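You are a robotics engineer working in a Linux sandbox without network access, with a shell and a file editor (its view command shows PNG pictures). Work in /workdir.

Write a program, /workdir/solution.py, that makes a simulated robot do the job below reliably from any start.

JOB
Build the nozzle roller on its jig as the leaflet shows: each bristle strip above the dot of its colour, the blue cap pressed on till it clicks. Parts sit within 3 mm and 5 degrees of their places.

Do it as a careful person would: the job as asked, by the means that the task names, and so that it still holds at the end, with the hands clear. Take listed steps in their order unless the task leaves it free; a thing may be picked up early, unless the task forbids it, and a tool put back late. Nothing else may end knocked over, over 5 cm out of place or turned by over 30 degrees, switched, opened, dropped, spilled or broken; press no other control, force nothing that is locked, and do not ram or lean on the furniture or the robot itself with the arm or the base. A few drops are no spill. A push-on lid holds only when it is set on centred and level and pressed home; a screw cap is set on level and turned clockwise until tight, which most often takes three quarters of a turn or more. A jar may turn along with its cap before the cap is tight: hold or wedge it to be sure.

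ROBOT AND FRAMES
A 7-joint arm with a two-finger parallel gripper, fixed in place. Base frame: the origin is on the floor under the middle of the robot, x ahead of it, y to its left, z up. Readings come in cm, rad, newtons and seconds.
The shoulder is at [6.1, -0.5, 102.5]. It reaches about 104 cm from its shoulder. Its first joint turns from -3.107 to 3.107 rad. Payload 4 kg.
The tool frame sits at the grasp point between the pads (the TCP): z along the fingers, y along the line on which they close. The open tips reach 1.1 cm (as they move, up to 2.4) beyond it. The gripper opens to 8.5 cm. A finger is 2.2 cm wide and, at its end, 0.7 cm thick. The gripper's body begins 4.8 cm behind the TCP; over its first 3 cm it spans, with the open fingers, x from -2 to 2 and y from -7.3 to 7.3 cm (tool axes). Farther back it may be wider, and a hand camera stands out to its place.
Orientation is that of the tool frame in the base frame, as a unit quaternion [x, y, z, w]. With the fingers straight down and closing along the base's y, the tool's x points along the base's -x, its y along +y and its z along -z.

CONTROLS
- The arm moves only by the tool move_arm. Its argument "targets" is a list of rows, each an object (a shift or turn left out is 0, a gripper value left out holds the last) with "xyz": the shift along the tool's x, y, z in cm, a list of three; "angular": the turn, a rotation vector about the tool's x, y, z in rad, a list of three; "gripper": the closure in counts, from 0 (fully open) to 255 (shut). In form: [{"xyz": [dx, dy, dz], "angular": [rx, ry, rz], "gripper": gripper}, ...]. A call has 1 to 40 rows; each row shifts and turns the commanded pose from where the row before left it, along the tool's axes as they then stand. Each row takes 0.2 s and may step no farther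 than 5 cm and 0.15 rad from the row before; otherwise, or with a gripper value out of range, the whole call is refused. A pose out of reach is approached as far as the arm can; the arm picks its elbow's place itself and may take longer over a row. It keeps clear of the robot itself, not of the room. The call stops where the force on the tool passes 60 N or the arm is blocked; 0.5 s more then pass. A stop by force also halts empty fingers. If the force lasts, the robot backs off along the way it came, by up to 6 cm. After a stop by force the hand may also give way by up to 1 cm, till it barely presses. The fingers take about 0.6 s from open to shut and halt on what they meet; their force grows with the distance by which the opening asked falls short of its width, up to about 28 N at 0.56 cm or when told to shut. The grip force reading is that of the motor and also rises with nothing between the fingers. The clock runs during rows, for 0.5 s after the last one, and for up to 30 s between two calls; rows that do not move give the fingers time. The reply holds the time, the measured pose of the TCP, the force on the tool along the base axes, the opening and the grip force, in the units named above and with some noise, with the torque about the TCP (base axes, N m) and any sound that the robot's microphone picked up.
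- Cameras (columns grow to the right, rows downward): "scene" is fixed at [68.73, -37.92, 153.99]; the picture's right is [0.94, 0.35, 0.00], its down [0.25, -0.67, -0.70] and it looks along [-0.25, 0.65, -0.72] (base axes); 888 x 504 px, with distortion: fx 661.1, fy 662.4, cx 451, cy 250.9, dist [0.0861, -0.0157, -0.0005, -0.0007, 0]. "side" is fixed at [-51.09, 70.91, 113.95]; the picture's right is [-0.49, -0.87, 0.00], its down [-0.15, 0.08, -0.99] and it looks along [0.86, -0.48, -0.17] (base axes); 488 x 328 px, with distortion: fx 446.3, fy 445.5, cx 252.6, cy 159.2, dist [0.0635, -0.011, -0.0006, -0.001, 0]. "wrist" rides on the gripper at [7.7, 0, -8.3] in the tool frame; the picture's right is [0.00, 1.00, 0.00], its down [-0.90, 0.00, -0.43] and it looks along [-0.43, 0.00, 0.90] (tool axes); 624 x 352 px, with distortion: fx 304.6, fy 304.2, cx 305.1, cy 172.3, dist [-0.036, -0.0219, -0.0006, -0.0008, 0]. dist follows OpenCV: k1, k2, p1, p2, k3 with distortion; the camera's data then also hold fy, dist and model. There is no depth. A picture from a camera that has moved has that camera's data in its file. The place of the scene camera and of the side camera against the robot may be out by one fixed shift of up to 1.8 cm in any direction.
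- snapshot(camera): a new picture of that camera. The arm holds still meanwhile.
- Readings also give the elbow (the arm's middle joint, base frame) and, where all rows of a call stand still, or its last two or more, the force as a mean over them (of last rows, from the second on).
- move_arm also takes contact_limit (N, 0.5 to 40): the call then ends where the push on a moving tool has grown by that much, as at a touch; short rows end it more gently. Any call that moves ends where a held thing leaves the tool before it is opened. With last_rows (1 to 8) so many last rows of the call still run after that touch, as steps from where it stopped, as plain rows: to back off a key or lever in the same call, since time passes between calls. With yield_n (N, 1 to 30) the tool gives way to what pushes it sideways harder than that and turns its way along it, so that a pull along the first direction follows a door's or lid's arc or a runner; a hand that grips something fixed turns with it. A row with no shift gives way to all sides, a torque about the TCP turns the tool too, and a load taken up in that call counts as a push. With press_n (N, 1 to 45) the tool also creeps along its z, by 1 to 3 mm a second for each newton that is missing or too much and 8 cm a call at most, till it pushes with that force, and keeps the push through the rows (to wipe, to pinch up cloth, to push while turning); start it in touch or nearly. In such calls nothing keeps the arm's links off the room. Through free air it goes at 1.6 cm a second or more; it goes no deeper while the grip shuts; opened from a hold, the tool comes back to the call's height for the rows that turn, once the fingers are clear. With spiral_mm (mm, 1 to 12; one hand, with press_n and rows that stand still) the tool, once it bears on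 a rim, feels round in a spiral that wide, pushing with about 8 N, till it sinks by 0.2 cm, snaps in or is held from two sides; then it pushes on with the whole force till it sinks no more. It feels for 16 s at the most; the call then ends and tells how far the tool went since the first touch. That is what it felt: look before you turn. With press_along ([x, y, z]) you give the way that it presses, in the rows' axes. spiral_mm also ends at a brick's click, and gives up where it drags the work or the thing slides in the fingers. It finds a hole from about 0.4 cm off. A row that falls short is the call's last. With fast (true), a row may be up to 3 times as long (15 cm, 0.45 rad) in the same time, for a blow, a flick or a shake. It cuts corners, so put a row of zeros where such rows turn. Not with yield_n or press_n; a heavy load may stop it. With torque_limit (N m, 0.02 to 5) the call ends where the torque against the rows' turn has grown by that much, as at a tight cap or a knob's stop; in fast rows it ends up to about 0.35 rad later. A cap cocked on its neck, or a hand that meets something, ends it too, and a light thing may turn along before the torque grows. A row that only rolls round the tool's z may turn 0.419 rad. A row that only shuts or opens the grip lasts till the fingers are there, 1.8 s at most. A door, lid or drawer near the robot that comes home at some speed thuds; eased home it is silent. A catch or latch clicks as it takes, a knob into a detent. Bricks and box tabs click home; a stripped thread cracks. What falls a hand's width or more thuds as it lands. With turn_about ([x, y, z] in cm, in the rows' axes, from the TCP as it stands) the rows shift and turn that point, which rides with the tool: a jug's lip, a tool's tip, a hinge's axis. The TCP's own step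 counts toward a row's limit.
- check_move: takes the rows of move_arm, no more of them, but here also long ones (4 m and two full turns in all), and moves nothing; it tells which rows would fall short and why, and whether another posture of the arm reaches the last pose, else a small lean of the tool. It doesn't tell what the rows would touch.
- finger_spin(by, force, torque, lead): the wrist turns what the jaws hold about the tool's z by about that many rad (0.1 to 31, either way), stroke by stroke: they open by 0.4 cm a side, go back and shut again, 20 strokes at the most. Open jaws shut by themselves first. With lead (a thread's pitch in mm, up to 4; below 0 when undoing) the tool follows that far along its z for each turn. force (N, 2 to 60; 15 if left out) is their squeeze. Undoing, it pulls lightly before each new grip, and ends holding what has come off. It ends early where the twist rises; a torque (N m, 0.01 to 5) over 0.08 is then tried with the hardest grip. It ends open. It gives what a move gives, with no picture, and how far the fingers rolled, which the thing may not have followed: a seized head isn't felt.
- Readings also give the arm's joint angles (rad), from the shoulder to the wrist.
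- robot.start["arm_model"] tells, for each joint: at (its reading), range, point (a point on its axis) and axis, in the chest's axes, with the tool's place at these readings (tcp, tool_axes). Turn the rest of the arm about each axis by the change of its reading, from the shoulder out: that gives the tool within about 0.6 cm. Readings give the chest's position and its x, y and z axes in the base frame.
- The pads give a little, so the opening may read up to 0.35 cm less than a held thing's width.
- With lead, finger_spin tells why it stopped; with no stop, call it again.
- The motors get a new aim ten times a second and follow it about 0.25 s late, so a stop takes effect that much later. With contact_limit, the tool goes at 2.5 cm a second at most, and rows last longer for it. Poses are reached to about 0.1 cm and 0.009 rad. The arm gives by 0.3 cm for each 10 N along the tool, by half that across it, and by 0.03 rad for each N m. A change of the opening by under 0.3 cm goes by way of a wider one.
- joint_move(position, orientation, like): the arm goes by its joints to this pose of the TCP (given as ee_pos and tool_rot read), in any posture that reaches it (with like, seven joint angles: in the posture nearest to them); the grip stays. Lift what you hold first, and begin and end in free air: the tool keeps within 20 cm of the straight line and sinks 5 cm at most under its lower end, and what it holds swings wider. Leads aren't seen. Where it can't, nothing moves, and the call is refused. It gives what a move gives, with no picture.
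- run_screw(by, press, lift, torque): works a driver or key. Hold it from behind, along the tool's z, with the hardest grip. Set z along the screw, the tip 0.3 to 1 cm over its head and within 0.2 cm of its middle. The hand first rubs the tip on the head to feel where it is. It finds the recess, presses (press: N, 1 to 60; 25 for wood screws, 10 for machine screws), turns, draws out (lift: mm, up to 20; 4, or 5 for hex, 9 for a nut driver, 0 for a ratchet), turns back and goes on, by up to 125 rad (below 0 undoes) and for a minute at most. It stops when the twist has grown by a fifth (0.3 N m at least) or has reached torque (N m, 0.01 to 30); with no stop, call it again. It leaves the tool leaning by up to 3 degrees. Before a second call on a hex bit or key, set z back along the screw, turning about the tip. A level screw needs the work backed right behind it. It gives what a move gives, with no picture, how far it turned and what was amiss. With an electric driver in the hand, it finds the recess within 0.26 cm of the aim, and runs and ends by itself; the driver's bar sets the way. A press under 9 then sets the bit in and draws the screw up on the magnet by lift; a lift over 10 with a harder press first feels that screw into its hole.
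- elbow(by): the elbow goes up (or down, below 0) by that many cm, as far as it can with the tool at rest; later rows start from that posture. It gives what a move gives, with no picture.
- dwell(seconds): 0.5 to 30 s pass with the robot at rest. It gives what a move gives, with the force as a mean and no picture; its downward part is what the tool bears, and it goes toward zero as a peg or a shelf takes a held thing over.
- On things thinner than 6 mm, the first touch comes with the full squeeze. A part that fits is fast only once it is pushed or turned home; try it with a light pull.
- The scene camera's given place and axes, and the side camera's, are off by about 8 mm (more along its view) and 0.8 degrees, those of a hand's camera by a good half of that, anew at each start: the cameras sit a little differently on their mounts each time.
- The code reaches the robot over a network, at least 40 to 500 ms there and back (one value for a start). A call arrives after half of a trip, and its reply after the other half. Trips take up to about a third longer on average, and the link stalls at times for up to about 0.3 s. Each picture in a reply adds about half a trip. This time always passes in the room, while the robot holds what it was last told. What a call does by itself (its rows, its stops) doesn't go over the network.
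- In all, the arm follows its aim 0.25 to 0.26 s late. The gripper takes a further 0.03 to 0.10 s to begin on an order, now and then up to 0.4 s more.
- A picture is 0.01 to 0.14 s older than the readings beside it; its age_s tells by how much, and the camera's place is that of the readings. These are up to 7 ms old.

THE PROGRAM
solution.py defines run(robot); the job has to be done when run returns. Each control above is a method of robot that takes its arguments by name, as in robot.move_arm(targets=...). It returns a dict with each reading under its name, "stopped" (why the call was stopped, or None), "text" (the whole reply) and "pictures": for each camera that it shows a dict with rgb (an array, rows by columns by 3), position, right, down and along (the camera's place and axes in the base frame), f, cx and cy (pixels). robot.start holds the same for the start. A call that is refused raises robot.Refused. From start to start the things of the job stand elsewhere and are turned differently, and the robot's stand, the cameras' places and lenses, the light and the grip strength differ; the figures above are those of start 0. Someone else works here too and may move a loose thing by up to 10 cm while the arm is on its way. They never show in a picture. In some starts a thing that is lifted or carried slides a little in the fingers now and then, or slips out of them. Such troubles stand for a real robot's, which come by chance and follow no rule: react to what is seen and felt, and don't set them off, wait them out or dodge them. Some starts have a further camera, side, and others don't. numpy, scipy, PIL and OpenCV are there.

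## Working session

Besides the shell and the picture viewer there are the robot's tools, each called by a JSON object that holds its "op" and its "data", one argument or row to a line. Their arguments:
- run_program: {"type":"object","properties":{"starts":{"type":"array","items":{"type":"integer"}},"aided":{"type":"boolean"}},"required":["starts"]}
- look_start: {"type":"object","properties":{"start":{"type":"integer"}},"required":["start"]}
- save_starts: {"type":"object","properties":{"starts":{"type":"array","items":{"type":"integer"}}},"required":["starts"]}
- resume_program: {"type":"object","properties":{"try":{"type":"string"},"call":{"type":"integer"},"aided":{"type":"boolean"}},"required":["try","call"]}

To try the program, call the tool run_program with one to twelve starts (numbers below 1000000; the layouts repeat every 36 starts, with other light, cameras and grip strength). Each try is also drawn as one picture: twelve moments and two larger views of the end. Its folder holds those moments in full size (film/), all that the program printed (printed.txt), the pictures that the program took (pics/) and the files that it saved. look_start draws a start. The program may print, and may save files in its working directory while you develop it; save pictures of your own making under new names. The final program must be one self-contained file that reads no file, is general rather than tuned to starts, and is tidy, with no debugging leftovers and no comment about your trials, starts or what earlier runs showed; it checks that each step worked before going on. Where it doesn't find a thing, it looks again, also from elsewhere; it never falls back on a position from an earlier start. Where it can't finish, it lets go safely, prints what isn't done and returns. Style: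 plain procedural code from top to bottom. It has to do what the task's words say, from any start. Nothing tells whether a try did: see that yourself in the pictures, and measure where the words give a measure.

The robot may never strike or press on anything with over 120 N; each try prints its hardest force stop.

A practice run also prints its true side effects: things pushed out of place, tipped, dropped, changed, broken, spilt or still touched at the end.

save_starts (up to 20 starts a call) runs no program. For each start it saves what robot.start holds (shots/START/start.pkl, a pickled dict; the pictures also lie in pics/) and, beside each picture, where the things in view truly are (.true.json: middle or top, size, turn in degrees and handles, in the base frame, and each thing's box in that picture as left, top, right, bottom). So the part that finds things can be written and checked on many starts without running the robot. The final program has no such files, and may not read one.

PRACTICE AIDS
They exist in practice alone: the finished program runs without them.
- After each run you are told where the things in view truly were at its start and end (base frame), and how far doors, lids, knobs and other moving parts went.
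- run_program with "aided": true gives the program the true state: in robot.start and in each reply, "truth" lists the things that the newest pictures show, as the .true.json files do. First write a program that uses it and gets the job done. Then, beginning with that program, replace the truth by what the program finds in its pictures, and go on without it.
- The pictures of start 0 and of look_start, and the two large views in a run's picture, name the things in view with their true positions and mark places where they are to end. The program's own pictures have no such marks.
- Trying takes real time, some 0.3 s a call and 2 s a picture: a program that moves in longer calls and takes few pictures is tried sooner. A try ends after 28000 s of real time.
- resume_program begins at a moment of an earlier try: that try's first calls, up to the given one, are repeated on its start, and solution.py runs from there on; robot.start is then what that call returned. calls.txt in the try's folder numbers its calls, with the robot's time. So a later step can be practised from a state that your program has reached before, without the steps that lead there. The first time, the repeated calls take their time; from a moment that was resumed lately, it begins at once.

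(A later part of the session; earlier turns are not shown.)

```bash
cd /workdir && cat src/40_room.py src/50_move.py src/60_survey.py
```

```text
# ---------------------------------------------------------------- room for the hand

def on_bench(points):
    """From the jig's frame (origin on the bench under the core, y toward the rack) to the base frame."""
    return np.asarray(points, float) @ job["axes"].T + job["origin"]


def in_jig(points):
    return (points - job["origin"]) @ job["axes"]


def block(middle, top, half=(0.0, 0.0), radius=0.0, slope=0.0, skew=0.0):
    """An obstacle in the jig's frame: a rectangle with a rounded margin, sheared along x with height and with y."""
    return {"middle": np.array([middle[0], middle[1], 0.0]), "half": np.array(half, float), "radius": radius,
            "top": top, "shear": np.array([[1, 0, 0], [skew, 1, 0], [slope, 0, 1]])}


def block_corners(thing):
    corners = lattice((-1, 1), (-1, 1), (0, 1)) * [*thing["half"], thing["top"]]
    return on_bench((corners[:, None] + circle(thing["radius"], 0, 12)[0]).reshape(-1, 3) @ thing["shear"] + thing["middle"])


def fingertip(opening):
    """How far the fingertips reach beyond the TCP."""
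    return 2.42 - 5.715 * (1 - np.sqrt(1 - ((opening / 2 - 0.52) / 5.715) ** 2))


def box_points(low, high, spacing=1.0):
    counts = np.maximum(np.ceil((np.array(high) - low) / spacing).astype(int) + 1, 2)
    points = lattice(*[np.linspace(a, b, n) for a, b, n in zip(low, high, counts)])
    return points[np.any(np.isclose(points, low) | np.isclose(points, high), 1)]


def finger_pieces(opening):
    """Point sets, in the tool frame, of the convex pieces of both fingers."""
    tip, inner = fingertip(opening), opening / 2
    pieces = [box_points([-1.1, inner, tip - 0.7], [1.1, inner + 0.75, tip]),
              box_points([-1.1, inner, tip - 3.8], [1.1, inner + 1.4, tip - 0.7]),
              box_points([-1.6, inner, tip - 5.5], [1.6, inner + 3.0, tip - 3.8]),
              box_points([-2.0, inner, tip - 7.0], [2.0, min(inner + 4.6, 7.4), tip - 5.5], 1.5)]
    return pieces + [piece * [1, -1, 1] for piece in pieces]


def hand_points(opening):
    span = 6.3 + 0.13 * opening
    body = [box_points([-2.0, -span, -9.5], [2.0, span, fingertip(opening) - 7.0], 1.6),
            box_points([-5.6, -2.0, -12.0], [-3.2, 2.0, -8.2], 1.5),
            box_points([3.6, -1.7, -12.5], [9.8, 1.7, -8.2], 1.5),
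            box_points([3.0, -4.7, -16.6], [7.9, 4.7, -13.7], 1.7)]
    wrist = [circle(3.9 if back < 21 else 5.0, -back, 16)[0] for back in (10, 12, 14, 17, 20, 24, 28, 32)]
    return np.vstack(finger_pieces(opening) + body + wrist)


def gap(pose, body, without=(), bench=True):
    """Least distance between the body's points (tool frame) at this pose and the known obstacles."""
    points = in_jig(placed(body, pose))
    least = points[:, 2].min() if bench else np.inf
    for name, thing in job["blocks"].items():
        if name not in without:
            flat = np.abs((points - thing["middle"]) @ np.linalg.inv(thing["shear"]))[:, :2] - thing["half"]
            beside = np.hypot(*np.maximum(flat, 0).T) + np.minimum(flat.max(1), 0) - thing["radius"]
            above = points[:, 2] - thing["top"]
            apart = np.hypot(np.maximum(beside, 0), np.maximum(above, 0)) + np.minimum(np.maximum(beside, above), 0)
            least = min(least, apart.min())
    return least


def measure_arm(start):
    model = start["arm_model"]
    joints = np.array(model["point"], float)
    job["shoulder"] = np.append(joints[0, :2], joints[1, 2]) + start["chest position"]
    job["links"] = [np.linalg.norm(a - b) for a, b in
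                    ((joints[1], joints[3]), (joints[3], joints[5]), (joints[5], model["tcp"]))]
    job["wrist bend"] = model["range"][5][1]


def spare_reach(pose):
    """How far the pose lies inside the arm's comfortable reach, with the elbow up."""
    upper, fore, hand = job["links"]
    stretch = pose[0] - hand * pose[1][:, 2] - job["shoulder"]
    length = np.linalg.norm(stretch)
    dip = np.arccos(np.clip((length ** 2 + fore ** 2 - upper ** 2) / (2 * length * fore), -1, 1))
    slope = np.arcsin(stretch[2] / length) - dip
    forearm = np.cos(slope) * toward(bearing_of(stretch)) + np.sin(slope) * UP
    bend = np.arccos(np.clip(forearm @ pose[1][:, 2], -1, 1))
    return min(upper + fore - 1.2 - length, length - 28, 30 * (job["wrist bend"] - 0.06 - bend))


def azimuth(position):
    return bearing_of(position - job["shoulder"])


def wrist_roll(pose):
    """The last joint's angle at this pose with the elbow straight up."""
    return wrap(bearing_of(pose[1][:, 1]) + np.pi / 2 - azimuth(pose[0]))


# ---------------------------------------------------------------- moving

def send(rows, **options):
    """Runs the rows and tells whether they ran to their end."""
    for first in range(0, len(rows), 40):
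        job["reply"] = job["robot"].move_arm(targets=rows[first:first + 40], **options)
        job["heard"] += " " + str(job["reply"].get("heard", ""))
        if job["reply"]["stopped"]:
            return False
    return True


def tool_pose():
    return np.array(job["reply"]["ee_pos"], float), Rotation.from_quat(job["reply"]["tool_rot"]).as_matrix()


def opening():
    return float(np.clip(job["reply"]["grip_width"], 0, 8.5))


def set_opening(width):
    send([{"gripper": int(np.clip(round(255 - 30 * width), 0, 255))}, {}])


def poses_between(start, goal, step, swing=0.0):
    """Poses after start up to goal; swing is the part of the turn that goes about the vertical."""
    rest = turn_of(start[1].T @ turn(-swing * UP) @ goal[1])
    count = np.ceil(max(np.linalg.norm(goal[0] - start[0]) / step, (abs(swing) + np.linalg.norm(rest)) / 0.13, 1))
    return [(start[0] + share * (goal[0] - start[0]), turn(share * swing * UP) @ start[1] @ turn(share * rest))
            for share in np.arange(1, count + 1) / count]


def rows_along(poses):
    rows = []
    for before, after in zip([tool_pose()] + poses, poses):
        for a, b in itertools.pairwise([before] + poses_between(before, after, 4.5)):
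            rows.append({"xyz": (a[1].T @ (b[0] - a[0])).tolist(), "angular": turn_of(a[1].T @ b[1]).tolist()})
    return rows


def shift(by, step=3.0, rest=0, **options):
    """Moves straight by this vector of the base frame without turning."""
    count = int(np.ceil(max(np.linalg.norm(by) / step, 1)))
    return send([{"xyz": (tool_pose()[1].T @ by / count).tolist()}] * count + [{}] * rest, **options)


def within_reach(pose):
    position = pose[0]
    for _ in range(40):
        if spare_reach((position, pose[1])) > -0.4:
            break
        position = position - 0.5 * toward(azimuth(position))
    return position, pose[1]


def route(goal, body):
    """The lowest clear way to the goal: up, across and down, never turning the last joint through its stop."""
    start = tool_pose()
    roll = job["reply"]["joint angles"][6]
    roll += wrap(wrist_roll(start) - roll)
    swing = wrist_roll(goal) - roll + wrap(azimuth(goal[0]) - azimuth(start[0]))
    margins = min(gap(start, body) - 0.2, 1.8), 1.8, min(gap(goal, body) - 0.2, 1.8)
    best = -np.inf, None
    for height in (0, 8, 14, 19, 23, 26, 29, 32, 35, 39, 44):
        level = job["origin"][2] + height
        above = [(pose[0] + max(level - pose[0][2], 0) * UP, pose[1]) for pose in (start, goal)]
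        legs = [poses_between(start, above[0], 2.0) if level > start[0][2] else [],
                poses_between(above[0], above[1], 2.5, swing),
                poses_between(above[1], goal, 2.0) if level > goal[0][2] else []]
        legs = [[within_reach(pose) for pose in leg] for leg in legs]
        near = np.linalg.norm(goal[0] - start[0]) < 8 and abs(swing) < 0.3
        wanted = [min(margins)] * 3 if near else margins
        spare = min(gap(pose, body) - margin for leg, margin in zip(legs, wanted) for pose in leg)
        if spare > best[0]:
            best = spare, sum(legs, [])
        if spare >= 0:
            break
    need(best[0] > -1.4, "there is no clear way for the hand")
    return best[1]


def travel(goal, carried=np.zeros((0, 3))):
    """Goes to the pose by a clear way and comes to rest; tells whether it got there."""
    body = np.vstack([hand_points(opening()), carried])
    for _ in range(4):
        ran = send(rows_along(route(goal, body)) + [{}] * 3)
        if len(carried) and opening() < 0.2:
            return False
        position, axes = tool_pose()
        if ran and np.linalg.norm(position - goal[0]) < 0.4 and np.linalg.norm(turn_of(axes.T @ goal[1])) < 0.02:
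            return True
    return False


def where(point):
    """The place of this point of the tool frame."""
    return placed(point, tool_pose())


def lower(point, height, step, limit):
    """Lowers this point of the tool frame to the height; tells whether it got there without a touch."""
    drop = where(point)[2] - height
    return drop <= 0 or shift(-drop * UP, step, contact_limit=limit)


def home_in(point, target, steps, limit):
    """Steps this point down onto the target, averaging out the arm's jitter; tells whether nothing was touched."""
    for done in range(steps):
        shares = np.array([1 / (done + 1), 1 / (done + 1), 1 / (steps - done)])
        if not shift((target - where(point)) * shares, 0.3, rest=1, contact_limit=limit):
            return False
    return True


def slide_down(point, height):
    """Slides a guided part down to this height, easing whatever pushes it sideways; tells whether it got there."""
    for _ in range(5):
        lower(point, height - 0.4, 0.4, 6)
        note("slid", where(point)[2] - height, job["reply"]["ft_force"], opening())
        if where(point)[2] < height + 0.2:
            return opening() > 0.2
        shift(0.015 * np.array(job["reply"]["ft_force"]) * [1, 1, 0] + 0.1 * UP, rest=1)
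    return False


def rise_to(height):
    """Goes straight up until the TCP is this high over the bench."""
    shift(max(job["origin"][2] + height - where(ORIGIN)[2], 0) * UP, 1.5, rest=2)


def raw_picture():
    cam = camera_of(job["robot"].snapshot(camera="wrist")["pictures"]["wrist"])
    if "balance" not in job:
        job["balance"] = colour_balance(cam["rgb"])
    position, axes = tool_pose()
    fingers = sum(outline_mask(cam, piece @ axes.T + position) for piece in finger_pieces(opening()))
    return dict(cam, rgb=cam["rgb"] * job["balance"], pose=(position, axes),
                free=cv2.dilate(fingers, np.ones((15, 15), np.uint8)) == 0)


def picture():
    return remounted(raw_picture(), job["mount"])


def view_pose(target, distance, axes):
    """The pose with these tool axes at which the camera looks at the target from this far."""
    along = np.array([-np.sin(CAMERA_TIP), 0, np.cos(CAMERA_TIP)])
    return target - axes @ (CAMERA_PLACE + distance * along), axes


def go_look(target, distance, heading, pitch):
    """Takes the camera to the possible view of the target that is nearest to the one asked for."""
    body = hand_points(opening())
    changes = lattice(np.radians(np.arange(-180, 180, 15)), np.radians(np.arange(-30, 21, 5)), (0, 4, 8, 14))
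    tries = 0
    for aside, steeper, farther in sorted(changes, key=lambda c: abs(c[0]) + 2.5 * abs(c[1]) + 0.06 * c[2]):
        pose = view_pose(target, distance + farther, hand_down(heading + aside, np.pi / 2 - CAMERA_TIP - pitch - steeper))
        if spare_reach(pose) > 0.5 and abs(wrist_roll(pose)) < 2.8 and gap(pose, body) > 2.5:
            tries += 1
            if travel(pose) or tries == 3:
                return
    need(False, "there is no view that the arm can take")


# ---------------------------------------------------------------- finding the jig and its surroundings

def core_guesses(cam):
    """(score, place) of the purple patches that look like the core standing on its dark plate."""
    labels, patches = blobs(cv2.blur(colour_map(cam, "purple"), (3, 3)), 25)
    light = cam["rgb"].mean(2)
    guesses = []
    for _, middle, _ in sorted(patches, key=lambda patch: -patch[2])[:12]:
        place = point_at_height(cam, middle, BENCH_HEIGHT + (CORE_FOOT + CORE_TOP) / 2) * [1, 1, 0] + BENCH_HEIGHT * UP
        if np.linalg.norm(place - job["shoulder"]) < 105:
            body = outline_mask(cam, place + np.vstack([circle(CORE_RADIUS, z, 12)[0] for z in (CORE_FOOT, CORE_TOP)]))
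            purple = np.isin(labels, np.setdiff1d(labels[body > 0], [0]))
            match = np.sum(purple & (body > 0)) / max(np.sum(purple | (body > 0)), 1)
            plate = sample(light, project(cam, place + circle(4.2, PLATE_TOP, 24)[0]))
            guesses.append((match * np.mean(plate < 0.55 * np.percentile(light, 75)), place))
    return [guess for guess in guesses if guess[0] > 0.2]


def take_ready_pose(direction):
    """Brings the hand high over the floor in this direction, with the elbow up and the joints mid-range."""
    side = np.sign(job["reply"]["joint angles"][6]) or 1.0
    pose = job["shoulder"] + 34 * toward(direction) + 11 * UP, hand_down(direction + np.pi + 2.2 * side, 0.15)
    try:
        job["reply"] = job["robot"].joint_move(
            position=pose[0].tolist(), orientation=Rotation.from_matrix(pose[1]).as_quat().tolist(),
            like=[float(direction), 0.1, 0.0, 1.5, 0.0, 1.4, float(2.2 * side)])
        send([{}] * 2)
    except job["robot"].Refused:
        travel(pose)


def dot_patches(cam, colour, height):
    """(pixel, place) of the patches of this colour that have a dot's size and a dark surround."""
    light = cam["rgb"].mean(2)
    found = []
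    for _, middle, area in blobs(colour_map(cam, colour), 20)[1]:
        place = point_at_height(cam, middle, height)
        whole = cv2.contourArea(project(cam, place + circle(DOT_RADIUS, 0, 24)[0]).astype(np.float32))
        surround = np.median(sample(light, project(cam, place + circle(1.25, 0, 16)[0])))
        if 0.5 * whole < area < 2.1 * whole and surround < 0.6 * np.percentile(light, 75):
            found.append((middle, place))
    return found


def jig_from_dots(cam, near):
    """Middle of the jig's plate and the direction of its yellow dots, or None."""
    dots = {colour: [place for _, place in dot_patches(cam, colour, BENCH_HEIGHT + PLATE_TOP)
                     if np.linalg.norm(place - near) < 16] for colour in ("yellow", "green")}
    for colour, other, quarter in (("yellow", "green", 0), ("green", "yellow", np.pi / 2)):
        for a, b in itertools.combinations(dots[colour], 2):
            middle, across = (a + b) / 2, np.cross(UP, b - a) / 2
            third = any(np.linalg.norm(place - middle - side * across) < 0.8 for place in dots[other] for side in (-1, 1))
            if third and abs(np.linalg.norm(b - a) - 2 * DOT_CIRCLE) < 0.9:
                return middle - PLATE_TOP * UP, bearing_of(b - a) + quarter
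    return None


def spot_jig(cams):
    """Looks from above at each likely core in these pictures until the jig's dots show."""
    guesses = sorted((guess for cam in cams for guess in core_guesses(cam)), key=lambda guess: -guess[0])
    for _, place in guesses[:4]:
        job.update(origin=place, axes=np.eye(3), blocks={"all": block((0, 0), LEAFLET_TOP - 1, radius=60)})
        take_ready_pose(azimuth(place))
        for aside in (0.6, -0.6):
            go_look(place, 47, azimuth(place) - aside * np.sign(job["reply"]["joint angles"][6]), np.radians(72))
            cam = raw_picture()
            found = jig_from_dots(cam, place)
            if found:
                job.update(origin=found[0], axes=turn((found[1] - np.pi / 2) * UP))
                return cam
    return None


def find_jig():
    job.update(origin=BENCH_HEIGHT * UP, axes=np.eye(3), blocks={})
    fixed = [name for name in job["robot"].start["pictures"] if name != "wrist"]

    def balanced(shot):
        cam = camera_of(shot)
        return dict(cam, rgb=cam["rgb"] * colour_balance(cam["rgb"]))

    cam = spot_jig([balanced(shot) for shot in job["robot"].start["pictures"].values()])
    for direction in (0.0, 0.9, -0.9, 1.8, -1.8):
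        if cam is None:
            take_ready_pose(direction)
            cam = spot_jig([balanced(job["robot"].snapshot(camera=name)["pictures"][name]) for name in fixed + ["wrist"]])
    need(cam is not None, "the jig was not found")
    return cam


def jig_outline():
    """Edge points and tangents of the dots and of the core's top, in the jig's frame."""
    dot = circle(DOT_RADIUS, PLATE_TOP, 16)
    arc = np.radians(np.linspace(16, 74, 8))
    quarter = [(dot[0] + [DOT_CIRCLE, 0, 0], dot[1]),
               (CORE_RADIUS * toward(arc) + CORE_TOP * UP, toward(arc + np.pi / 2)),
               segment((SLOT_FLOOR, -0.3, CORE_TOP), (SLOT_FLOOR, 0.3, CORE_TOP), 4)]
    for side in (-1, 1):
        quarter.append(segment((1.06, side * SLOT_HALF, CORE_TOP), (1.16, side * SLOT_HALF, CORE_TOP), 2))
        quarter.append(segment((1.45, side * NECK_HALF, CORE_TOP), (1.6, side * NECK_HALF, CORE_TOP), 2))
    points, tangents = joined(quarter)
    return joined([(points @ turn(k * np.pi / 2 * UP).T, tangents @ turn(k * np.pi / 2 * UP).T) for k in range(4)])


def fit_jig(cams):
    """Fits the jig's pose and the camera's mount to the pictures; tells whether they agree."""
    values = np.concatenate([np.zeros(6), job["origin"], [bearing_of(job["axes"][:, 0])]])

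    def in_base(points, values):
        return points @ turn(values[9] * UP).T + values[6:9]

    def mount_misfit(values):
        return 0.2 * values[:6] / [0.4, 0.4, 0.4, 0.008, 0.008, 0.008]

    matches = []
    for cam in cams:
        for k, colour in enumerate(("green", "yellow") * 2):
            dot = DOT_CIRCLE * toward(k * np.pi / 2) + PLATE_TOP * UP
            matches += [(cam, dot, pixel) for pixel, place in dot_patches(cam, colour, values[8] + PLATE_TOP)
                        if np.linalg.norm(place - in_base(dot, values)) < 2.8]
    if len(matches) < 8:
        return False
    values = least_squares(lambda v: np.concatenate(
        [project(remounted(cam, v), in_base(dot, v)) - pixel for cam, dot, pixel in matches] + [2 * mount_misfit(v)]),
        values, loss="soft_l1", f_scale=0.5).x

    points, tangents = jig_outline()
    low, rim = points[:, 2] < CORE_FOOT, np.isclose(np.hypot(*points[:, :2].T), CORE_RADIUS)
    core = np.vstack([circle(CORE_RADIUS + 0.3, z, 20)[0] for z in (PLATE_TOP, CORE_TOP)])
    shaft = np.vstack([circle(SHAFT_RADIUS + 0.15, z, 12)[0] for z in (CORE_TOP, SHAFT_TOP)])
    for reach in (3.5, 2.0, 1.5):
        seen = []
        for raw in cams:
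            cam, world = remounted(raw, values), in_base(points, values)
            edges, normals, contrast = nearest_edges(cam, world, tangents @ turn(values[9] * UP).T, reach)
            pixels = project(cam, world)
            hidden = np.where(low, sample(outline_mask(cam, in_base(core, values)), pixels),
                              sample(outline_mask(cam, in_base(shaft, values)), pixels))
            facing = np.sum((world - values[6:9])[:, :2] * (cam["position"] - world)[:, :2], 1) > 0
            good = (contrast > 15) & (hidden < 0.1) & ~(rim & facing) & (sample(cam["free"], pixels) > 0.9)
            seen.append((raw, points[good], edges[good], normals[good]))
        fit = least_squares(lambda v: np.concatenate(
            [np.sum((project(remounted(raw, v), in_base(model, v)) - edges) * normals, 1)
             for raw, model, edges, normals in seen] + [mount_misfit(v)]), values, loss="cauchy", f_scale=0.3)
        values = fit.x
    note("jig", len(fit.fun), np.median(np.abs(fit.fun)), values)
    if len(fit.fun) < 250 or np.median(np.abs(fit.fun)) > 0.45:
        return False
    job.update(mount=values[:6], origin=values[6:9], axes=turn(values[9] * UP))
    return True


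def calibrate(first):
    """Walks the camera round the core and returns its pictures once jig and mount are fitted."""
    job["blocks"] = {"core": block((0, 0), SHAFT_TOP, radius=2.5), "near": block((0, 0), RACK_STRIP_TOP + 2, radius=40)}
    top = job["origin"] + CORE_TOP * UP
    direction = azimuth(top)
    cams = [first]
    rolls = -np.sign(job["reply"]["joint angles"][6]) * np.array([-2.5, -1.7, -0.8, 0.0, 0.8, 1.7, 2.5])
    for distance in (19, 22):
        for roll in rolls:
            lean = 0.3 if abs(roll) > 2 else 0.18
            pose = view_pose(top, distance, turn(-lean * toward(direction + np.pi / 2)) @ hand_down(direction + np.pi + roll))
            if spare_reach(pose) > 0 and travel(pose):
                cams.append(raw_picture())
        if fit_jig(cams):
            return [remounted(cam, job["mount"]) for cam in cams]
        rolls = rolls[::-1]
    need(False, "the jig could not be measured")


def overview(camera_at):
    """A picture of the bench from high over this place in the jig's frame."""
    place = on_bench([*camera_at, 0])
    side = np.sign(job["reply"]["joint angles"][6])
    go_look(place + 8 * toward(azimuth(place)), 44, azimuth(place) - 0.5 * side, np.radians(78))
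    return picture()


def standing_strips(cams, colour):
    """Places (jig frame) of the upright strips of this colour away from the core, the clearest first."""
    steps = np.arange(-30, 30, 0.25)
    cells = lattice(steps, steps, [0])
    total, views = np.zeros(len(cells)), np.zeros(len(cells))
    for cam in cams:
        weights, clear = colour_map(cam, colour), unhidden(cam, ["core"])
        for height in np.linspace(RACK_TOP + 1.5, RACK_STRIP_TOP - 0.5, 5):
            pixels = project(cam, on_bench(cells + height * UP))
            visible = sample(clear, pixels) > 0.9
            total += visible * sample(weights, pixels)
            views += visible
    score = ndimage.gaussian_filter((total / np.maximum(views, 10)).reshape(len(steps), -1), 0.7).ravel()
    score[np.linalg.norm(cells, axis=1) < 7] = 0
    found = []
    while score.max() > 0.55:
        close = np.linalg.norm(cells - cells[np.argmax(score)], axis=1) < 2.6
        weights = close * np.maximum(score - 0.8 * score.max(), 0)
        found.append(weights @ cells / weights.sum())
        note("strip", colour, score.max(), found[-1])
        score[close] = 0
    return found


def leaflet_blur(cams, mark, skew):
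    """How much the pictures disagree about the print on a leaflet that passes through the mark at this skew."""
    sheet = lattice([0], np.arange(-9, 30, 0.25), np.arange(-3.5, 8, 0.25)) @ block(mark, 0, slope=LEAFLET_SLOPE, skew=skew)["shear"]
    prints, weights = [], []
    for cam in cams:
        pixels, light = project(cam, on_bench(mark + sheet)), np.log(cam["rgb"].mean(2) + 5)
        prints.append(sample(light - cv2.GaussianBlur(light, (0, 0), 6), pixels))
        weights.append(sample(unhidden(cam, ["core", "shaft"]), pixels))
    prints = np.clip(prints, -0.3, 0.3) * weights
    return -np.sum(prints.sum(0) ** 2 - np.sum(prints ** 2, 0))


def find_leaflet(cams):
    """Finds the leaflet by its top view: a blue middle in a red ring on a dark square."""
    slant = unit(np.array([LEAFLET_SLOPE, 0, 1]))
    plane = np.array([slant, [0, 1, 0], [0, 0, 0]]) @ job["axes"].T
    corners = lattice((-2.3, -1.8, 1.8, 2.3), (-2.3, -1.8, 1.8, 2.3), [0]) @ plane
    margin = lattice((-2, 0, 2), (-5, 5), [0]) @ plane
    found = []
    for cam in cams:
        light, red = cam["rgb"].mean(2), cam["rgb"][..., 0] - cam["rgb"][..., 1]
        for _, middle, area in blobs(colour_map(cam, "blue"), 12)[1]:
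            place = point_at_height(cam, middle, job["origin"][2] + LEAFLET_MARK[2])
            whole = cv2.contourArea(project(cam, place + circle(0.85, 0, 24)[0] @ plane).astype(np.float32))
            dark, white = (np.median(sample(light, project(cam, place + points))) for points in (corners, margin))
            ring = np.median(sample(red, project(cam, place + circle(1.05, 0, 16)[0] @ plane)))
            if 0.4 * whole < area < 1.6 * whole and 0 < dark < 0.45 * white and ring > 5:
                found.append(in_jig(place))
    if found:
        mark = np.median(found, 0)
        skew = min(np.arange(-0.15, 0.151, 0.01), key=lambda skew: leaflet_blur(cams, mark, skew))
        x, y = mark[0] - skew * LEAFLET_MARK[1], mark[1] - LEAFLET_MARK[1]
        x -= LEAFLET_MARK[0]
        note("leaflet at", x, y, np.degrees(-skew))
        job["blocks"]["leaflet"] = block((x + 6, y), LEAFLET_TOP, (6, LEAFLET_HALF), 0, LEAFLET_SLOPE, skew)
        job["blocks"]["wall"] = block((x + LEAFLET_FOOT + 31, y), 150, (30, 100))
    return bool(found)


def find_tray(cams):
    steps = np.arange(-45, 45, 0.5)
    cells = lattice(steps, steps, [2.4])
    red = np.max([sample(colour_map(cam, "red"), project(cam, on_bench(cells))) for cam in cams], 0)
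    labels, patches = blobs(red.reshape(len(steps), -1), 400)
    for label, _, _ in patches:
        inside = cells[ndimage.binary_opening(labels == label, np.ones((11, 11))).ravel(), :2]
        if len(inside):
            low, high = inside.min(0), inside.max(0)
            job["blocks"]["tray"] = block((low + high) / 2, 2.5, (high - low) / 2 + 0.2)
            note("tray", low, high)


def survey(cams):
    """Finds the strips, the rack, the leaflet, the tray and the round parts."""
    job["blocks"].update(core=block((0, 0), CORE_TOP, radius=CORE_RADIUS), plate=block((0, 0), PLATE_TOP, [PLATE_HALF] * 2),
                         shaft=block((0, 0), SHAFT_TOP, radius=SHAFT_RADIUS))
    job["dots"] = {"green": bearing_of(job["axes"][:, 0]), "yellow": bearing_of(job["axes"][:, 1])}
    for camera_at in (None, (-14, 12), (-14, -12), (0, 0), (-20, 0)):
        if camera_at is not None:
            cams.append(overview(camera_at))
        strips = {colour: standing_strips(cams, colour)[:2] for colour in ("yellow", "green")}
        places = strips["yellow"] + strips["green"]
        if len(places) == 4:
            quarters = turn(np.round(bearing_of(np.mean(places, 0)) / (np.pi / 2) - 1) * np.pi / 2 * UP)
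            job["axes"] = job["axes"] @ quarters
            strips = {colour: [place @ quarters for place in found] for colour, found in strips.items()}
            if find_leaflet(cams):
                break
    places = strips["yellow"] + strips["green"]
    need(len(places) == 4, "the four bristle strips were not found")
    need("leaflet" in job["blocks"], "the leaflet was not found")
    job["strips"] = [(colour, place) for colour in ("yellow", "green") for place in sorted(strips[colour], key=lambda p: p[0])]
    job["blocks"]["rack"] = block(np.mean(places, 0), RACK_TOP, np.ptp(places, axis=0)[:2] / 2 + 2.7)
    for index, (_, place) in enumerate(job["strips"]):
        job["blocks"][f"strip {index}"] = block(place, RACK_STRIP_TOP, (FOOT_HALF, STRIP_DEPTH / 2), 0.1)
    del job["blocks"]["near"]
    find_tray([overview((-8, 15))])
```

```bash
cd /workdir && cat src/70_strips.py src/80_discs.py src/90_run.py; cat dev_foot.py build.sh nn.sh ed.py offline.py
```

```text
# ---------------------------------------------------------------- the bristle strips
# A strip's frame lies in the middle of the lower edge of its foot's back, x toward the bristles, z up.

def strip_outline(lowest=0.0):
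    """The edges that show from above and behind, down to this height on the strip."""
    top = STRIP_LENGTH
    pieces = [segment((0, -0.15, top), (0, 0.15, top), 4)]
    if lowest == 0:
        pieces.append(segment((0, -0.2, 0), (0, 0.2, 0), 6))
    for side in (-1, 1):
        pieces.append(segment((0, side * FOOT_HALF, lowest + 0.9), (0, side * FOOT_HALF, top - 0.2), 14))
        pieces.append(segment((0.05, side * FOOT_HALF, top), (0.12, side * FOOT_HALF, top), 2))
        pieces.append(segment((FOOT_THICK, side * 0.29, top), (FOOT_THICK, side * 0.33, top), 3))
        pieces.append(segment((0.4, side * WEB_HALF, top), (0.95, side * WEB_HALF, top), 4))
    return joined(pieces)


def strip_grip(lean):
    """The tool's pose in the strip's frame: near the top, the pads on the bristles alone, so that they pass the core."""
    return np.array([STRIP_DEPTH + max(-2.4 * np.sin(lean), 0), 0, STRIP_LENGTH - 0.6]), hand_down(0.0, lean)


def match_strip(cam, colour, lowest, expected, changes, spread):
    """Finds the strip by its colour among the changes to the expected pose, then by its edges; None if it is not there."""
    top = STRIP_LENGTH
    on, off = [], []
    for side in (-1, 1):
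        on += [segment((0, side * 0.25, lowest + 0.5), (0, side * 0.25, top - 0.5), 8),
               segment((-0.3, side * 0.32, top), (0.2, side * 0.32, top), 8)]
        off += [segment((0, side * 0.6, lowest + 0.5), (0, side * 0.6, top - 0.5), 8),
                segment((0.26, side * 0.36, top), (0.76, side * 0.36, top), 8)]
    if lowest == 0:
        on.append(segment((0, 0, 0.1), (0, 0, 3), 12))
        off.append(segment((0, 0, -3), (0, 0, -0.1), 12))
    strength = colour_map(cam, colour) * np.sqrt(np.ptp(cam["rgb"], axis=2))
    on, off = (sample(strength, overlays(cam, joined(pieces)[0], expected, changes)).mean(1) for pieces in (on, off))
    best = np.argmax(on - off)
    found, share = fit_outline(cam, strip_outline(lowest), moved(expected, changes[best]), np.array(spread), cam["rgb"][..., 0] * 0 + 1)
    note("strip fit", lowest, on[best], off[best], share, chained(inverse(expected), found)[0], turn_of(expected[1].T @ found[1]))
    return found if share > 0.4 and on[best] > 2 * off[best] + 1 else None


def strip_in_rack(colour, expected):
    changes = lattice(np.arange(-1.2, 1.21, 0.06), np.arange(-0.9, 0.91, 0.06), [0], [0], [0], [0])
    found = match_strip(picture(), colour, RACK_TOP, expected, changes, [0.2, 0.2, 0.02, 0.01, 0.003, 0.01])
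    near_top = (STRIP_LENGTH - 2) * UP
    return found and (placed(near_top, found) - near_top, expected[1])


def strip_in_hand(colour, held):
    """The strip's pose in the tool frame as the camera sees it, or None."""
    cam = picture()
    changes = np.array([[low, 0, 0, 0, (high - low) / STRIP_LENGTH, 0] for low, high in
                        lattice(np.arange(-3, 3.01, 0.08), np.arange(-0.9, 0.91, 0.05))])
    found = match_strip(cam, colour, 0, chained(cam["pose"], held), changes, [0.3, 0.15, 0.03, 0.015, 0.03, 0.004])
    return found and chained(inverse(cam["pose"]), found)


def take_strip(index, slot):
    """Draws the strip out of the rack; returns its pose in the tool frame, or None."""
    colour, place = job["strips"][index]
    strip = on_bench(place + [0, 1.0, RACK_STRIP_TOP - STRIP_LENGTH]), job["axes"] @ turn(-np.pi / 2 * UP)
    stops = strip, raised(strip, 6), raised(slot, 1), raised(slot, -STRIP_LENGTH)
    grip = strip_grip(max(np.radians(np.arange(-12, 16, 3)), key=lambda lean: -2 * abs(lean) + min(
        1.0, *[spare_reach(chained(stop, strip_grip(lean))) for stop in stops])))
    note("take", index, colour, turn_of(grip[1] @ hand_down(0.0).T), [round(spare_reach(chained(stop, grip)), 1) for stop in stops])
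    set_opening(2.4)
    need(travel(raised(chained(strip, grip), 3.6)), "the hand did not get to the rack")
    strip = strip_in_rack(colour, strip)
    if strip is None:
        return None
    goal = chained(strip, grip)[0]
    shift(goal + 3.4 * UP - where(ORIGIN))
    if home_in(ORIGIN, goal, 2, 4):
        send([{"gripper": 255}, {}, {}])
    note("gripped", opening(), job["reply"]["ft_force"], where(ORIGIN) - goal)
    if not 0.25 < opening() < 0.65:
        set_opening(2.4)
        shift(4 * UP, 1.0)
        return None
    held = chained(inverse(tool_pose()), strip)[0] * [1, 0, 1], inverse(grip)[1]
    del job["blocks"][f"strip {index}"]
    shift((RACK_TOP + 1.5) * UP, 1.0)
    return held


def start_strip(colour, held, slot):
    """Brings the strip's lower end into the slot; returns its pose in the tool frame, or None if it is gone."""
    body = box_points([0, -FOOT_HALF, 0], [STRIP_DEPTH, FOOT_HALF, STRIP_LENGTH])
    beside = moved(slot, np.array([1.3, 0, 1.0, 0, 0, 0]))
    for aim in ((0, 0), (0, 0), (0.08, 0), (-0.08, 0), (0, 0.08), (0, -0.08), (0.16, 0), (-0.16, 0)):
        for _ in range(3):
            travel(chained(beside, inverse(held)), placed(body, held))
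            held = strip_in_hand(colour, held) if opening() > 0.2 else None
            if held is None:
                return None
            if np.linalg.norm(turn_of(chained(tool_pose(), held)[1].T @ slot[1])) < 0.013:
                break
        target = placed(np.array([*aim, 0]), slot)
        shift(target + UP - where(held[0]), 0.7, rest=1)
        if home_in(held[0], target + 0.2 * UP, 3, 3):
            lower(held[0], target[2] - 1.3, 0.15, 3)
        if 0.3 < target[2] - where(held[0])[2] < 1.0:
            lower(held[0], target[2] - 1.3, 0.15, 4)
        depth = target[2] - where(held[0])[2]
        note("depth", depth, slot[1].T @ (where(held[0]) - target), slot[1].T @ job["reply"]["ft_force"])
        if depth > 1.0:
            return held
        held = held[0] + tool_pose()[1].T @ (depth * UP), held[1]
        shift((1.0 + max(depth, 0)) * UP, 0.5)
    need(False, f"a {colour} strip does not go into its slot")


def push_strip_home(slot, height):
    """Pushes on the top of the bristles, from this height down; tells whether the strip ends fully seated."""
    tip = fingertip(0) * UP
    set_opening(0)
    travel(chained(slot, (np.array([2.1, 0, height - CORE_TOP + tip[2]]), hand_down(0.0))))
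    touched = not lower(tip, slot[0][2] - 0.7, 0.3, 6)
    note("pushed", touched, where(tip)[2] - slot[0][2])
    return touched and where(tip)[2] < slot[0][2] + 0.1


def strip_shows(colour, slot):
    """Looks past the shaft for the tops of the bristles at this slot."""
    rise_to(SHAFT_TOP + 4)
    shift(3.5 * slot[1][:, 1] * np.sign(slot[1][:, 1] @ (job["shoulder"] - slot[0])), rest=2)
    cam = picture()
    tops = placed(segment((1.0, 0, -0.15), (2.0, 0, -0.15), 8)[0], slot)
    return np.mean(sample(colour_map(cam, colour), project(cam, tops))) > 0.4


def fit_strips():
    for index, (colour, _) in enumerate(job["strips"]):
        direction = job["dots"][colour] + np.pi * (index % 2)
        slot = job["origin"] + STRIP_RADIUS * toward(direction) + CORE_TOP * UP, turn(direction * UP)
        held = take_strip(index, slot) or take_strip(index, slot)
        need(held, f"a {colour} strip could not be taken from the rack")
        held = start_strip(colour, held, slot)
        need(held, f"a {colour} strip slipped out of the fingers")
        home = slide_down(held[0], job["origin"][2] + CORE_FOOT)
        set_opening(2.4)
        if not home:
            top = in_jig(where(held[0]))[2] + STRIP_LENGTH + 1
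            rise_to(top + fingertip(0))
            home = push_strip_home(slot, top)
        need(home and strip_shows(colour, slot), f"a {colour} strip is not seated")
        middle = in_jig(placed(np.array([STRIP_DEPTH / 2, 0, 0]), slot))
        job["blocks"][f"strip {index}"] = block(middle, CORE_TOP, radius=STRIP_DEPTH / 2)


# ---------------------------------------------------------------- the round parts
# A round part's frame lies in the middle of its underside, z up.

def ring_score(cam, name, cells):
    """For each cell of the bench plan: how well this part shows there (0 to 1), and whether the cell is in view."""
    radius, height = DISCS[name]["radius"], DISCS[name]["height"]
    top, foot = (project(cam, on_bench(cells + level * UP)) for level in (height, 0))

    def ring(plan, radius):
        return np.array([np.roll(plan, tuple(offset), (0, 1))
                         for offset in np.round(circle(radius / PLAN_STEP, 0, 16)[0][:, :2]).astype(int)])

    light = np.log(cam["rgb"].mean(2) + 5)
    grey = np.clip((45 - np.ptp(cam["rgb"], axis=2)) / 15, 0, 1)
    likeness = {"guard": colour_map(cam, "red"), "cap": colour_map(cam, "blue"), "pulley": light / 0.14,
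                "bearing": -cv2.erode(light, cv2.getStructuringElement(cv2.MORPH_CROSS, (3, 3))) / 0.45}[name]
    upper, lower = sample(likeness, top), sample(likeness, foot)
    inner = ring(upper, 0.7 * radius)
    contrast = np.clip(inner - np.minimum(ring(upper, radius + 0.45), ring(lower, radius + 0.45)), 0, 1)
    if name in ("pulley", "bearing"):
        contrast *= ring(sample(grey, top), 0.7 * radius) * ring(sample(grey, foot), radius + 0.45)
    score = np.sort(contrast, 0)[1:6].mean(0)
    if name == "pulley":
        score *= np.clip((inner.mean(0) - upper) / 1.8, 0, 1)
    clear = unhidden(cam, [other for other in job["blocks"] if other not in (*DISCS, "wall", "plate", "tray")])
    return score, ring(sample(clear, top), radius).mean(0) > 0.85


def disc_places(cams, name):
    """(score, place in the jig's frame) of the spots where this part may lie, the likeliest first."""
    steps = np.arange(-34, 34, PLAN_STEP)
    cells = lattice(steps, steps, [0]).reshape(len(steps), -1, 3)
    scores, views = np.array([ring_score(cam, name, cells) for cam in cams]).swapaxes(0, 1)
    score = cv2.GaussianBlur(np.sum(scores * views, 0) / np.maximum(views.sum(0), 1), (0, 0), 0.8)
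    found = []
    while score.max() > 0.2 and len(found) < 4:
        close = np.linalg.norm(cells - cells.reshape(-1, 3)[np.argmax(score)], axis=2) < 2
        weights = close * np.maximum(score - 0.85 * score.max(), 0)
        found.append((score.max(), np.tensordot(weights, cells, 2) / weights.sum()))
        score[close] = 0
    return found


def note_disc(name, place):
    job["blocks"][name] = block(place, DISCS[name]["height"], radius=DISCS[name]["radius"] + 0.1)


def find_discs(names):
    """Looks over the bench until all these parts show clearly; returns the likely spots of the first."""
    cams = []
    for camera_at in ((-8, -14), (-8, 14), (5, -8), (4, 16), (-20, 0), (8, -22), (-16, -24), (-16, 24)):
        cams.append(overview(camera_at))
        spots = {name: disc_places(cams, name) for name in names} if len(cams) > 1 else {}
        if spots and all(found and found[0][0] > 0.9 - 0.05 * len(cams) for found in spots.values()):
            break
    note("discs", len(cams), {name: [(round(float(s), 2), p[:2].round(1).tolist()) for s, p in found[:2]] for name, found in spots.items()})
    for name, found in spots.items():
        job["blocks"].pop(name, None)
        if found and found[0][0] > 0.45:
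            note_disc(name, found[0][1])
    return [place for score, place in spots[names[0]] if score > 0.4]


def disc_outline(name, facing):
    """The edges of a round part that show to a camera in this direction (in the part's frame)."""
    radius, height = DISCS[name]["radius"], DISCS[name]["height"]
    arc = facing + np.radians(np.linspace(-80, 80, 21))
    pieces = [(radius * toward(arc), toward(arc + np.pi / 2)),
              (height * UP - radius * toward(arc), toward(arc - np.pi / 2))]
    return joined(pieces + [circle(ring, height, 14) for ring in DISCS[name]["rings"]])


def match_disc(cam, name, expected, changes, spread):
    """Finds the part's outline among the changes to the expected pose; returns the pose and the share on edges."""
    points, tangents = disc_outline(name, bearing_of(placed(cam["position"], inverse(expected))))
    smooth = cv2.GaussianBlur(cam["rgb"], (0, 0), 0.8)
    inner, outer = (sample(smooth, overlays(cam, points + side * np.cross(tangents, UP), expected, changes)) for side in (-0.07, 0.07))
    best = np.argmax(np.tanh(np.linalg.norm(inner - outer, axis=2) / 40).mean(1))
    found, share = fit_outline(cam, (points, tangents), moved(expected, changes[best]), np.array(spread), cam["rgb"][..., 0] * 0 + 1)
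    note("disc fit", name, share, chained(inverse(expected), found)[0], turn_of(expected[1].T @ found[1]))
    return found, share


def disc_grip(name, lean):
    """The tool's pose in the part's frame, the fingertips just above its underside."""
    axes = hand_down(0.0, lean)
    return (0.15 + 1.1 * abs(np.sin(lean))) * UP - fingertip(2 * DISCS[name]["radius"]) * axes[:, 2], axes


def plan_pick(name, place):
    """Heading, lean and opening that give the most room to take the part at this place, or None."""
    diameter = 2 * DISCS[name]["radius"]
    best = np.inf, None
    for width in (diameter + 1.4, diameter + 0.7):
        body = hand_points(width)
        for heading, lean in lattice(np.radians(np.arange(-180, 180, 10)), np.radians(np.arange(-25, 26, 5))):
            pose = chained((place, turn(heading * UP)), disc_grip(name, lean))
            reach = min(spare_reach(pose), spare_reach(raised(pose, LOOK_HEIGHT)))
            cost = (5 * abs(lean) + max(abs(wrist_roll(pose)) - 2.5, 0) + 0.5 * max(1.5 - reach, 0) + 0.8 * (width < diameter + 1)
                    + 0.05 * abs(wrist_roll(pose) - job["reply"]["joint angles"][6]))
            if reach > -0.5 and cost < best[0]:
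                room = min(gap(raised(pose, height), body, [name], bench=False) for height in (0, LOOK_HEIGHT / 2, LOOK_HEIGHT))
                sight = np.linspace(placed(CAMERA_PLACE, raised(pose, LOOK_HEIGHT)), place - diameter / 2 * toward(heading), 25)
                cost += 3 * max(1.2 - room, 0) + 0.6 * (gap((ORIGIN, np.eye(3)), sight, [name], bench=False) < 0)
                if room > 0.15 and cost < best[0]:
                    best = cost, (heading, lean, width)
    note("plan", name, in_jig(place), best)
    return best[1]


def take_disc(name, spot):
    """Takes the part that lies at or near this spot; returns its pose in the tool frame, or None."""
    diameter = 2 * DISCS[name]["radius"]
    for _ in range(3):
        note_disc(name, spot)
        plan = plan_pick(name, on_bench(spot))
        need(plan, f"there is no room to take the {name}")
        heading, lean, width = plan
        grip = disc_grip(name, lean)
        set_opening(width)
        need(travel(raised(chained((on_bench(spot), turn(heading * UP)), grip), LOOK_HEIGHT)), f"the hand did not get to the {name}")
        cam = picture()
        spots = [place for score, place in disc_places([cam], name) if score > 0.5 and np.linalg.norm(place - spot) < 12]
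        note("close look", [place.round(2) for place in spots])
        if not spots:
            return None
        spot, before = min(spots, key=lambda place: np.linalg.norm(place - spot)), spot
        if np.linalg.norm(spot - before) < 0.7:
            break
    part, share = match_disc(cam, name, (on_bench(spot), turn(heading * UP)),
                             lattice(*[np.arange(-0.4, 0.41, 0.04)] * 2, [0], [0], [0], [0]), [0.2, 0.2, 0.01, 0.001, 0.001, 0.001])
    if share < 0.35:
        return None
    goal = chained(part, grip)[0]
    shift(goal + (DISCS[name]["height"] + 1.0) * UP - where(ORIGIN), 1.5, rest=1)
    if not home_in(ORIGIN, goal, 2, 4):
        shift(0.12 * UP, rest=1)
    if where(ORIGIN)[2] < goal[2] + 0.3:
        send([{"gripper": 255}, {}, {}])
    note("gripped", opening(), job["reply"]["ft_force"], where(ORIGIN) - goal)
    if not diameter - 0.4 < opening() < diameter + 0.2:
        set_opening(width)
        shift(LOOK_HEIGHT * UP, 1.5)
        return None
    held = chained(inverse(tool_pose()), part)[0] * [1, 0, 1], inverse(grip)[1]
    del job["blocks"][name]
    shift(2 * UP, 1.0)
    return held


def shaft_pose(held):
    """The held part's pose on the top of the shaft, turned so that arm and hand have the most room."""
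    body = hand_points(opening())

    def cost(part):
        poses = [chained(moved(part, np.array([out, 0, up, 0, 0, 0])), inverse(held)) for out, up in ((2.6, 1.5), (0, -3))]
        return (max(2 - min(map(spare_reach, poses)), 0) + max(abs(wrist_roll(poses[0])) - 2.4, 0)
                + max(3 - gap(poses[0], body), 0) + 0.05 * abs(wrist_roll(poses[0]) - job["reply"]["joint angles"][6]))

    return min(((job["origin"] + SHAFT_TOP * UP, turn(heading * UP)) for heading in np.radians(np.arange(0, 360, 15))), key=cost)


def thread_disc(name, held):
    """Brings the held part onto the shaft; returns its pose in the tool frame, or None if it is gone."""
    radius, height, seat = (DISCS[name][key] for key in ("radius", "height", "seat"))
    body = np.vstack([circle(radius, level, 12)[0] for level in (0, height)])
    top = shaft_pose(held)
    enough = min(SHAFT_TOP - seat - 0.45, 1.0)
    for attempt in range(5):
        travel(chained(moved(top, np.array([radius + 0.5, 0, 1.2, 0, 0, 0])), inverse(held)), placed(body, held))
        if opening() < 2 * radius - 0.5:
            return None
        cam = picture()
        part, share = match_disc(cam, name, chained(cam["pose"], held), lattice(np.arange(-0.8, 0.81, 0.03), np.arange(-0.12, 0.13, 0.04), [0], [0], [0], [0]),
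                                 [0.2, 0.1, 0.03, 0.003, 0.01, 0.001])
        if share > 0.3:
            held = chained(inverse(cam["pose"]), part)
        shift(top[0] + UP - where(held[0]), 1.0, rest=1)
        if home_in(held[0], top[0] + 0.15 * UP, 3, 3):
            lower(held[0], top[0][2] - enough - 0.2, 0.15, 5)
        depth = top[0][2] - where(held[0])[2]
        note("depth", depth, top[1].T @ (where(held[0]) - top[0]), top[1].T @ job["reply"]["ft_force"])
        if depth < enough and attempt > 0:
            send([{}] * 3, press_n=8, spiral_mm=3, press_along=(tool_pose()[1].T @ -UP).tolist())
            note("spiral", top[1].T @ (where(held[0]) - top[0]), job["reply"]["text"][-200:])
            lower(held[0], top[0][2] - enough - 0.2, 0.15, 5)
        if top[0][2] - where(held[0])[2] > enough:
            return held
        held = held[0] + tool_pose()[1].T @ (min(depth, 0.1) * UP), held[1]
        shift((top[0][2] + 1.2 - where(held[0])[2]) * UP, 0.5)
    need(False, f"the {name} does not go onto the shaft")


def disc_shows(name, height):
    """Whether the camera sees the part level on the shaft at this height."""
    cam = picture()
    expected = job["origin"] + height * UP, np.eye(3)
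    part, share = match_disc(cam, name, expected, lattice(*[np.arange(-0.4, 0.41, 0.04)] * 2, [0], [0], [0], [0]),
                             [0.2, 0.2, 0.01, 0.001, 0.001, 0.001])
    return share > 0.3 and np.linalg.norm(part[0] - expected[0]) < 0.2


def fit_discs():
    names = list(DISCS)
    spots = find_discs(names)
    for index, name in enumerate(names):
        radius, height, seat = (DISCS[name][key] for key in ("radius", "height", "seat"))
        held = take_disc(name, job["blocks"][name]["middle"]) if name in job["blocks"] else None
        for _ in range(4):
            if held is None:
                for spot in find_discs(names[index:])[:2]:
                    held = held or take_disc(name, spot)
        need(held, f"the {name} could not be taken")
        held = thread_disc(name, held)
        need(held, f"the {name} slipped out of the fingers")
        rest = seat + (CAP_CLICK if name == "cap" else 0)
        slide_down(held[0], job["origin"][2] + rest)
        set_opening(2 * radius + 1.6)
        rise_to(SHAFT_TOP + 5)
        need(disc_shows(name, rest), f"the {name} is not seated")
        job["blocks"][f"fitted {name}"] = block((0, 0), rest + height, radius=radius)


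def press_cap():
    """Presses on the middle of the cap with the shut fingertips until it clicks."""
    tip = fingertip(0) * UP
    home = job["origin"] + (DISCS["cap"]["seat"] + DISCS["cap"]["height"]) * UP
    set_opening(0)
    need(travel((home + tip + 1.2 * UP, hand_down(bearing_of(tool_pose()[1][:, 1]) - np.pi / 2))), "the hand did not get to the cap")
    home_in(tip, home - 0.2 * UP, 2, 4)
    for force in (12, 20, 30):
        if "click" not in job["heard"]:
            send([{}] * 8, press_n=force)
            note("press", force, where(tip) - home, job["reply"]["ft_force"])
    pressed = where(tip)[2] < home[2] + 0.2
    rise_to(SHAFT_TOP + 6)
    set_opening(5)
    need(pressed and "click" in job["heard"] and disc_shows("cap", DISCS["cap"]["seat"]), "the cap did not click home")


def run(robot):
    job.clear()
    job.update(robot=robot, reply=robot.start, heard="", mount=np.zeros(6))
    measure_arm(robot.start)
    survey(calibrate(find_jig()))
    fit_strips()
    fit_discs()
    press_cap()


import pickle as _pk, time as _tm, traceback as _tb
_notes = open('notes.txt', 'w')
def note(*a):
    f = lambda x: np.array2string(np.asarray(x), precision=3, suppress_small=True, max_line_width=300) if isinstance(x, (np.ndarray, float, np.floating)) else str(x)
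    print('[%d %.0fs]' % (_n[0], job['reply']['t']), *map(f, a), file=_notes, flush=True)
_n = [0]; _log = []
class _Spy:
    def __init__(s, r): s.r = r; s.start = r.start; s.Refused = r.Refused
    def __getattr__(s, name):
        def call(**k):
            _n[0] += 1
            r = getattr(s.r, name)(**k)
            _log.append((_n[0], name, k, r))
            if r.get('stopped') and 'changed by as much' not in r['stopped']: note('STOP', r['stopped'][:200])
            if r.get('heard'): note('HEARD', r['heard'])
            return r
        return call
_run = run
def run(robot):
    _log.append((0, 'start', {}, robot.start))
    try:
        _run(_Spy(robot))
    except Exception:
        print(_tb.format_exc()[-150:]); note('CRASH', _tb.format_exc())
    finally:
        _pk.dump((_log, {k: v for k, v in job.items() if k != 'robot'}), open('log.pkl', 'wb'))
_ds = disc_shows
def disc_shows(*a):
    note('SHOWS', a, _ds(*a)); return True
#!/bin/bash
cd /workdir
cat src/*.py > main.py
if [ "$1" = final ]; then grep -v '^ *note(' main.py > solution.py; else cat main.py dev_foot.py > solution.py; fi
python3 -m py_compile solution.py
#!/bin/bash
grep -v 'strip yellow\|strip green\|tray\|^ \|^Runt\|^$' /workdir/runs/$1/notes.txt | sed 's/np.float64//g; s/  */ /g' | cut -c1-260
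def sub(p,a,b):
    p='/workdir/src/'+p; s=open(p).read(); assert a in s,(p,a); open(p,'w').write(s.replace(a,b))
def between(p,a,b,new):
    p='/workdir/src/'+p; s=open(p).read(); i=s.index(a); j=s.index(b,i) if b else len(s); open(p,'w').write(s[:i]+new+s[j:])
import pickle,numpy as np,main as M
def load(run):
    log,job=pickle.load(open(f'/workdir/runs/{run}/log.pkl','rb'))
    M.job.clear(); M.job.update(job); M.note=lambda *a: print(*[np.round(x,3) if isinstance(x,(np.ndarray,float)) else x for x in a])
    cams={}; last=log[0][3]
    class R:
        def snapshot(s,camera): return s.r
    M.job['robot']=R()
    for n,name,k,r in log:
        if name=='snapshot':
            if k['camera']=='wrist':
                M.job['reply']=last; M.job['robot'].r=r; cams[n]=M.raw_picture(); cams[n]['opening']=M.opening()
        else: last=r
    return log,job,cams
```

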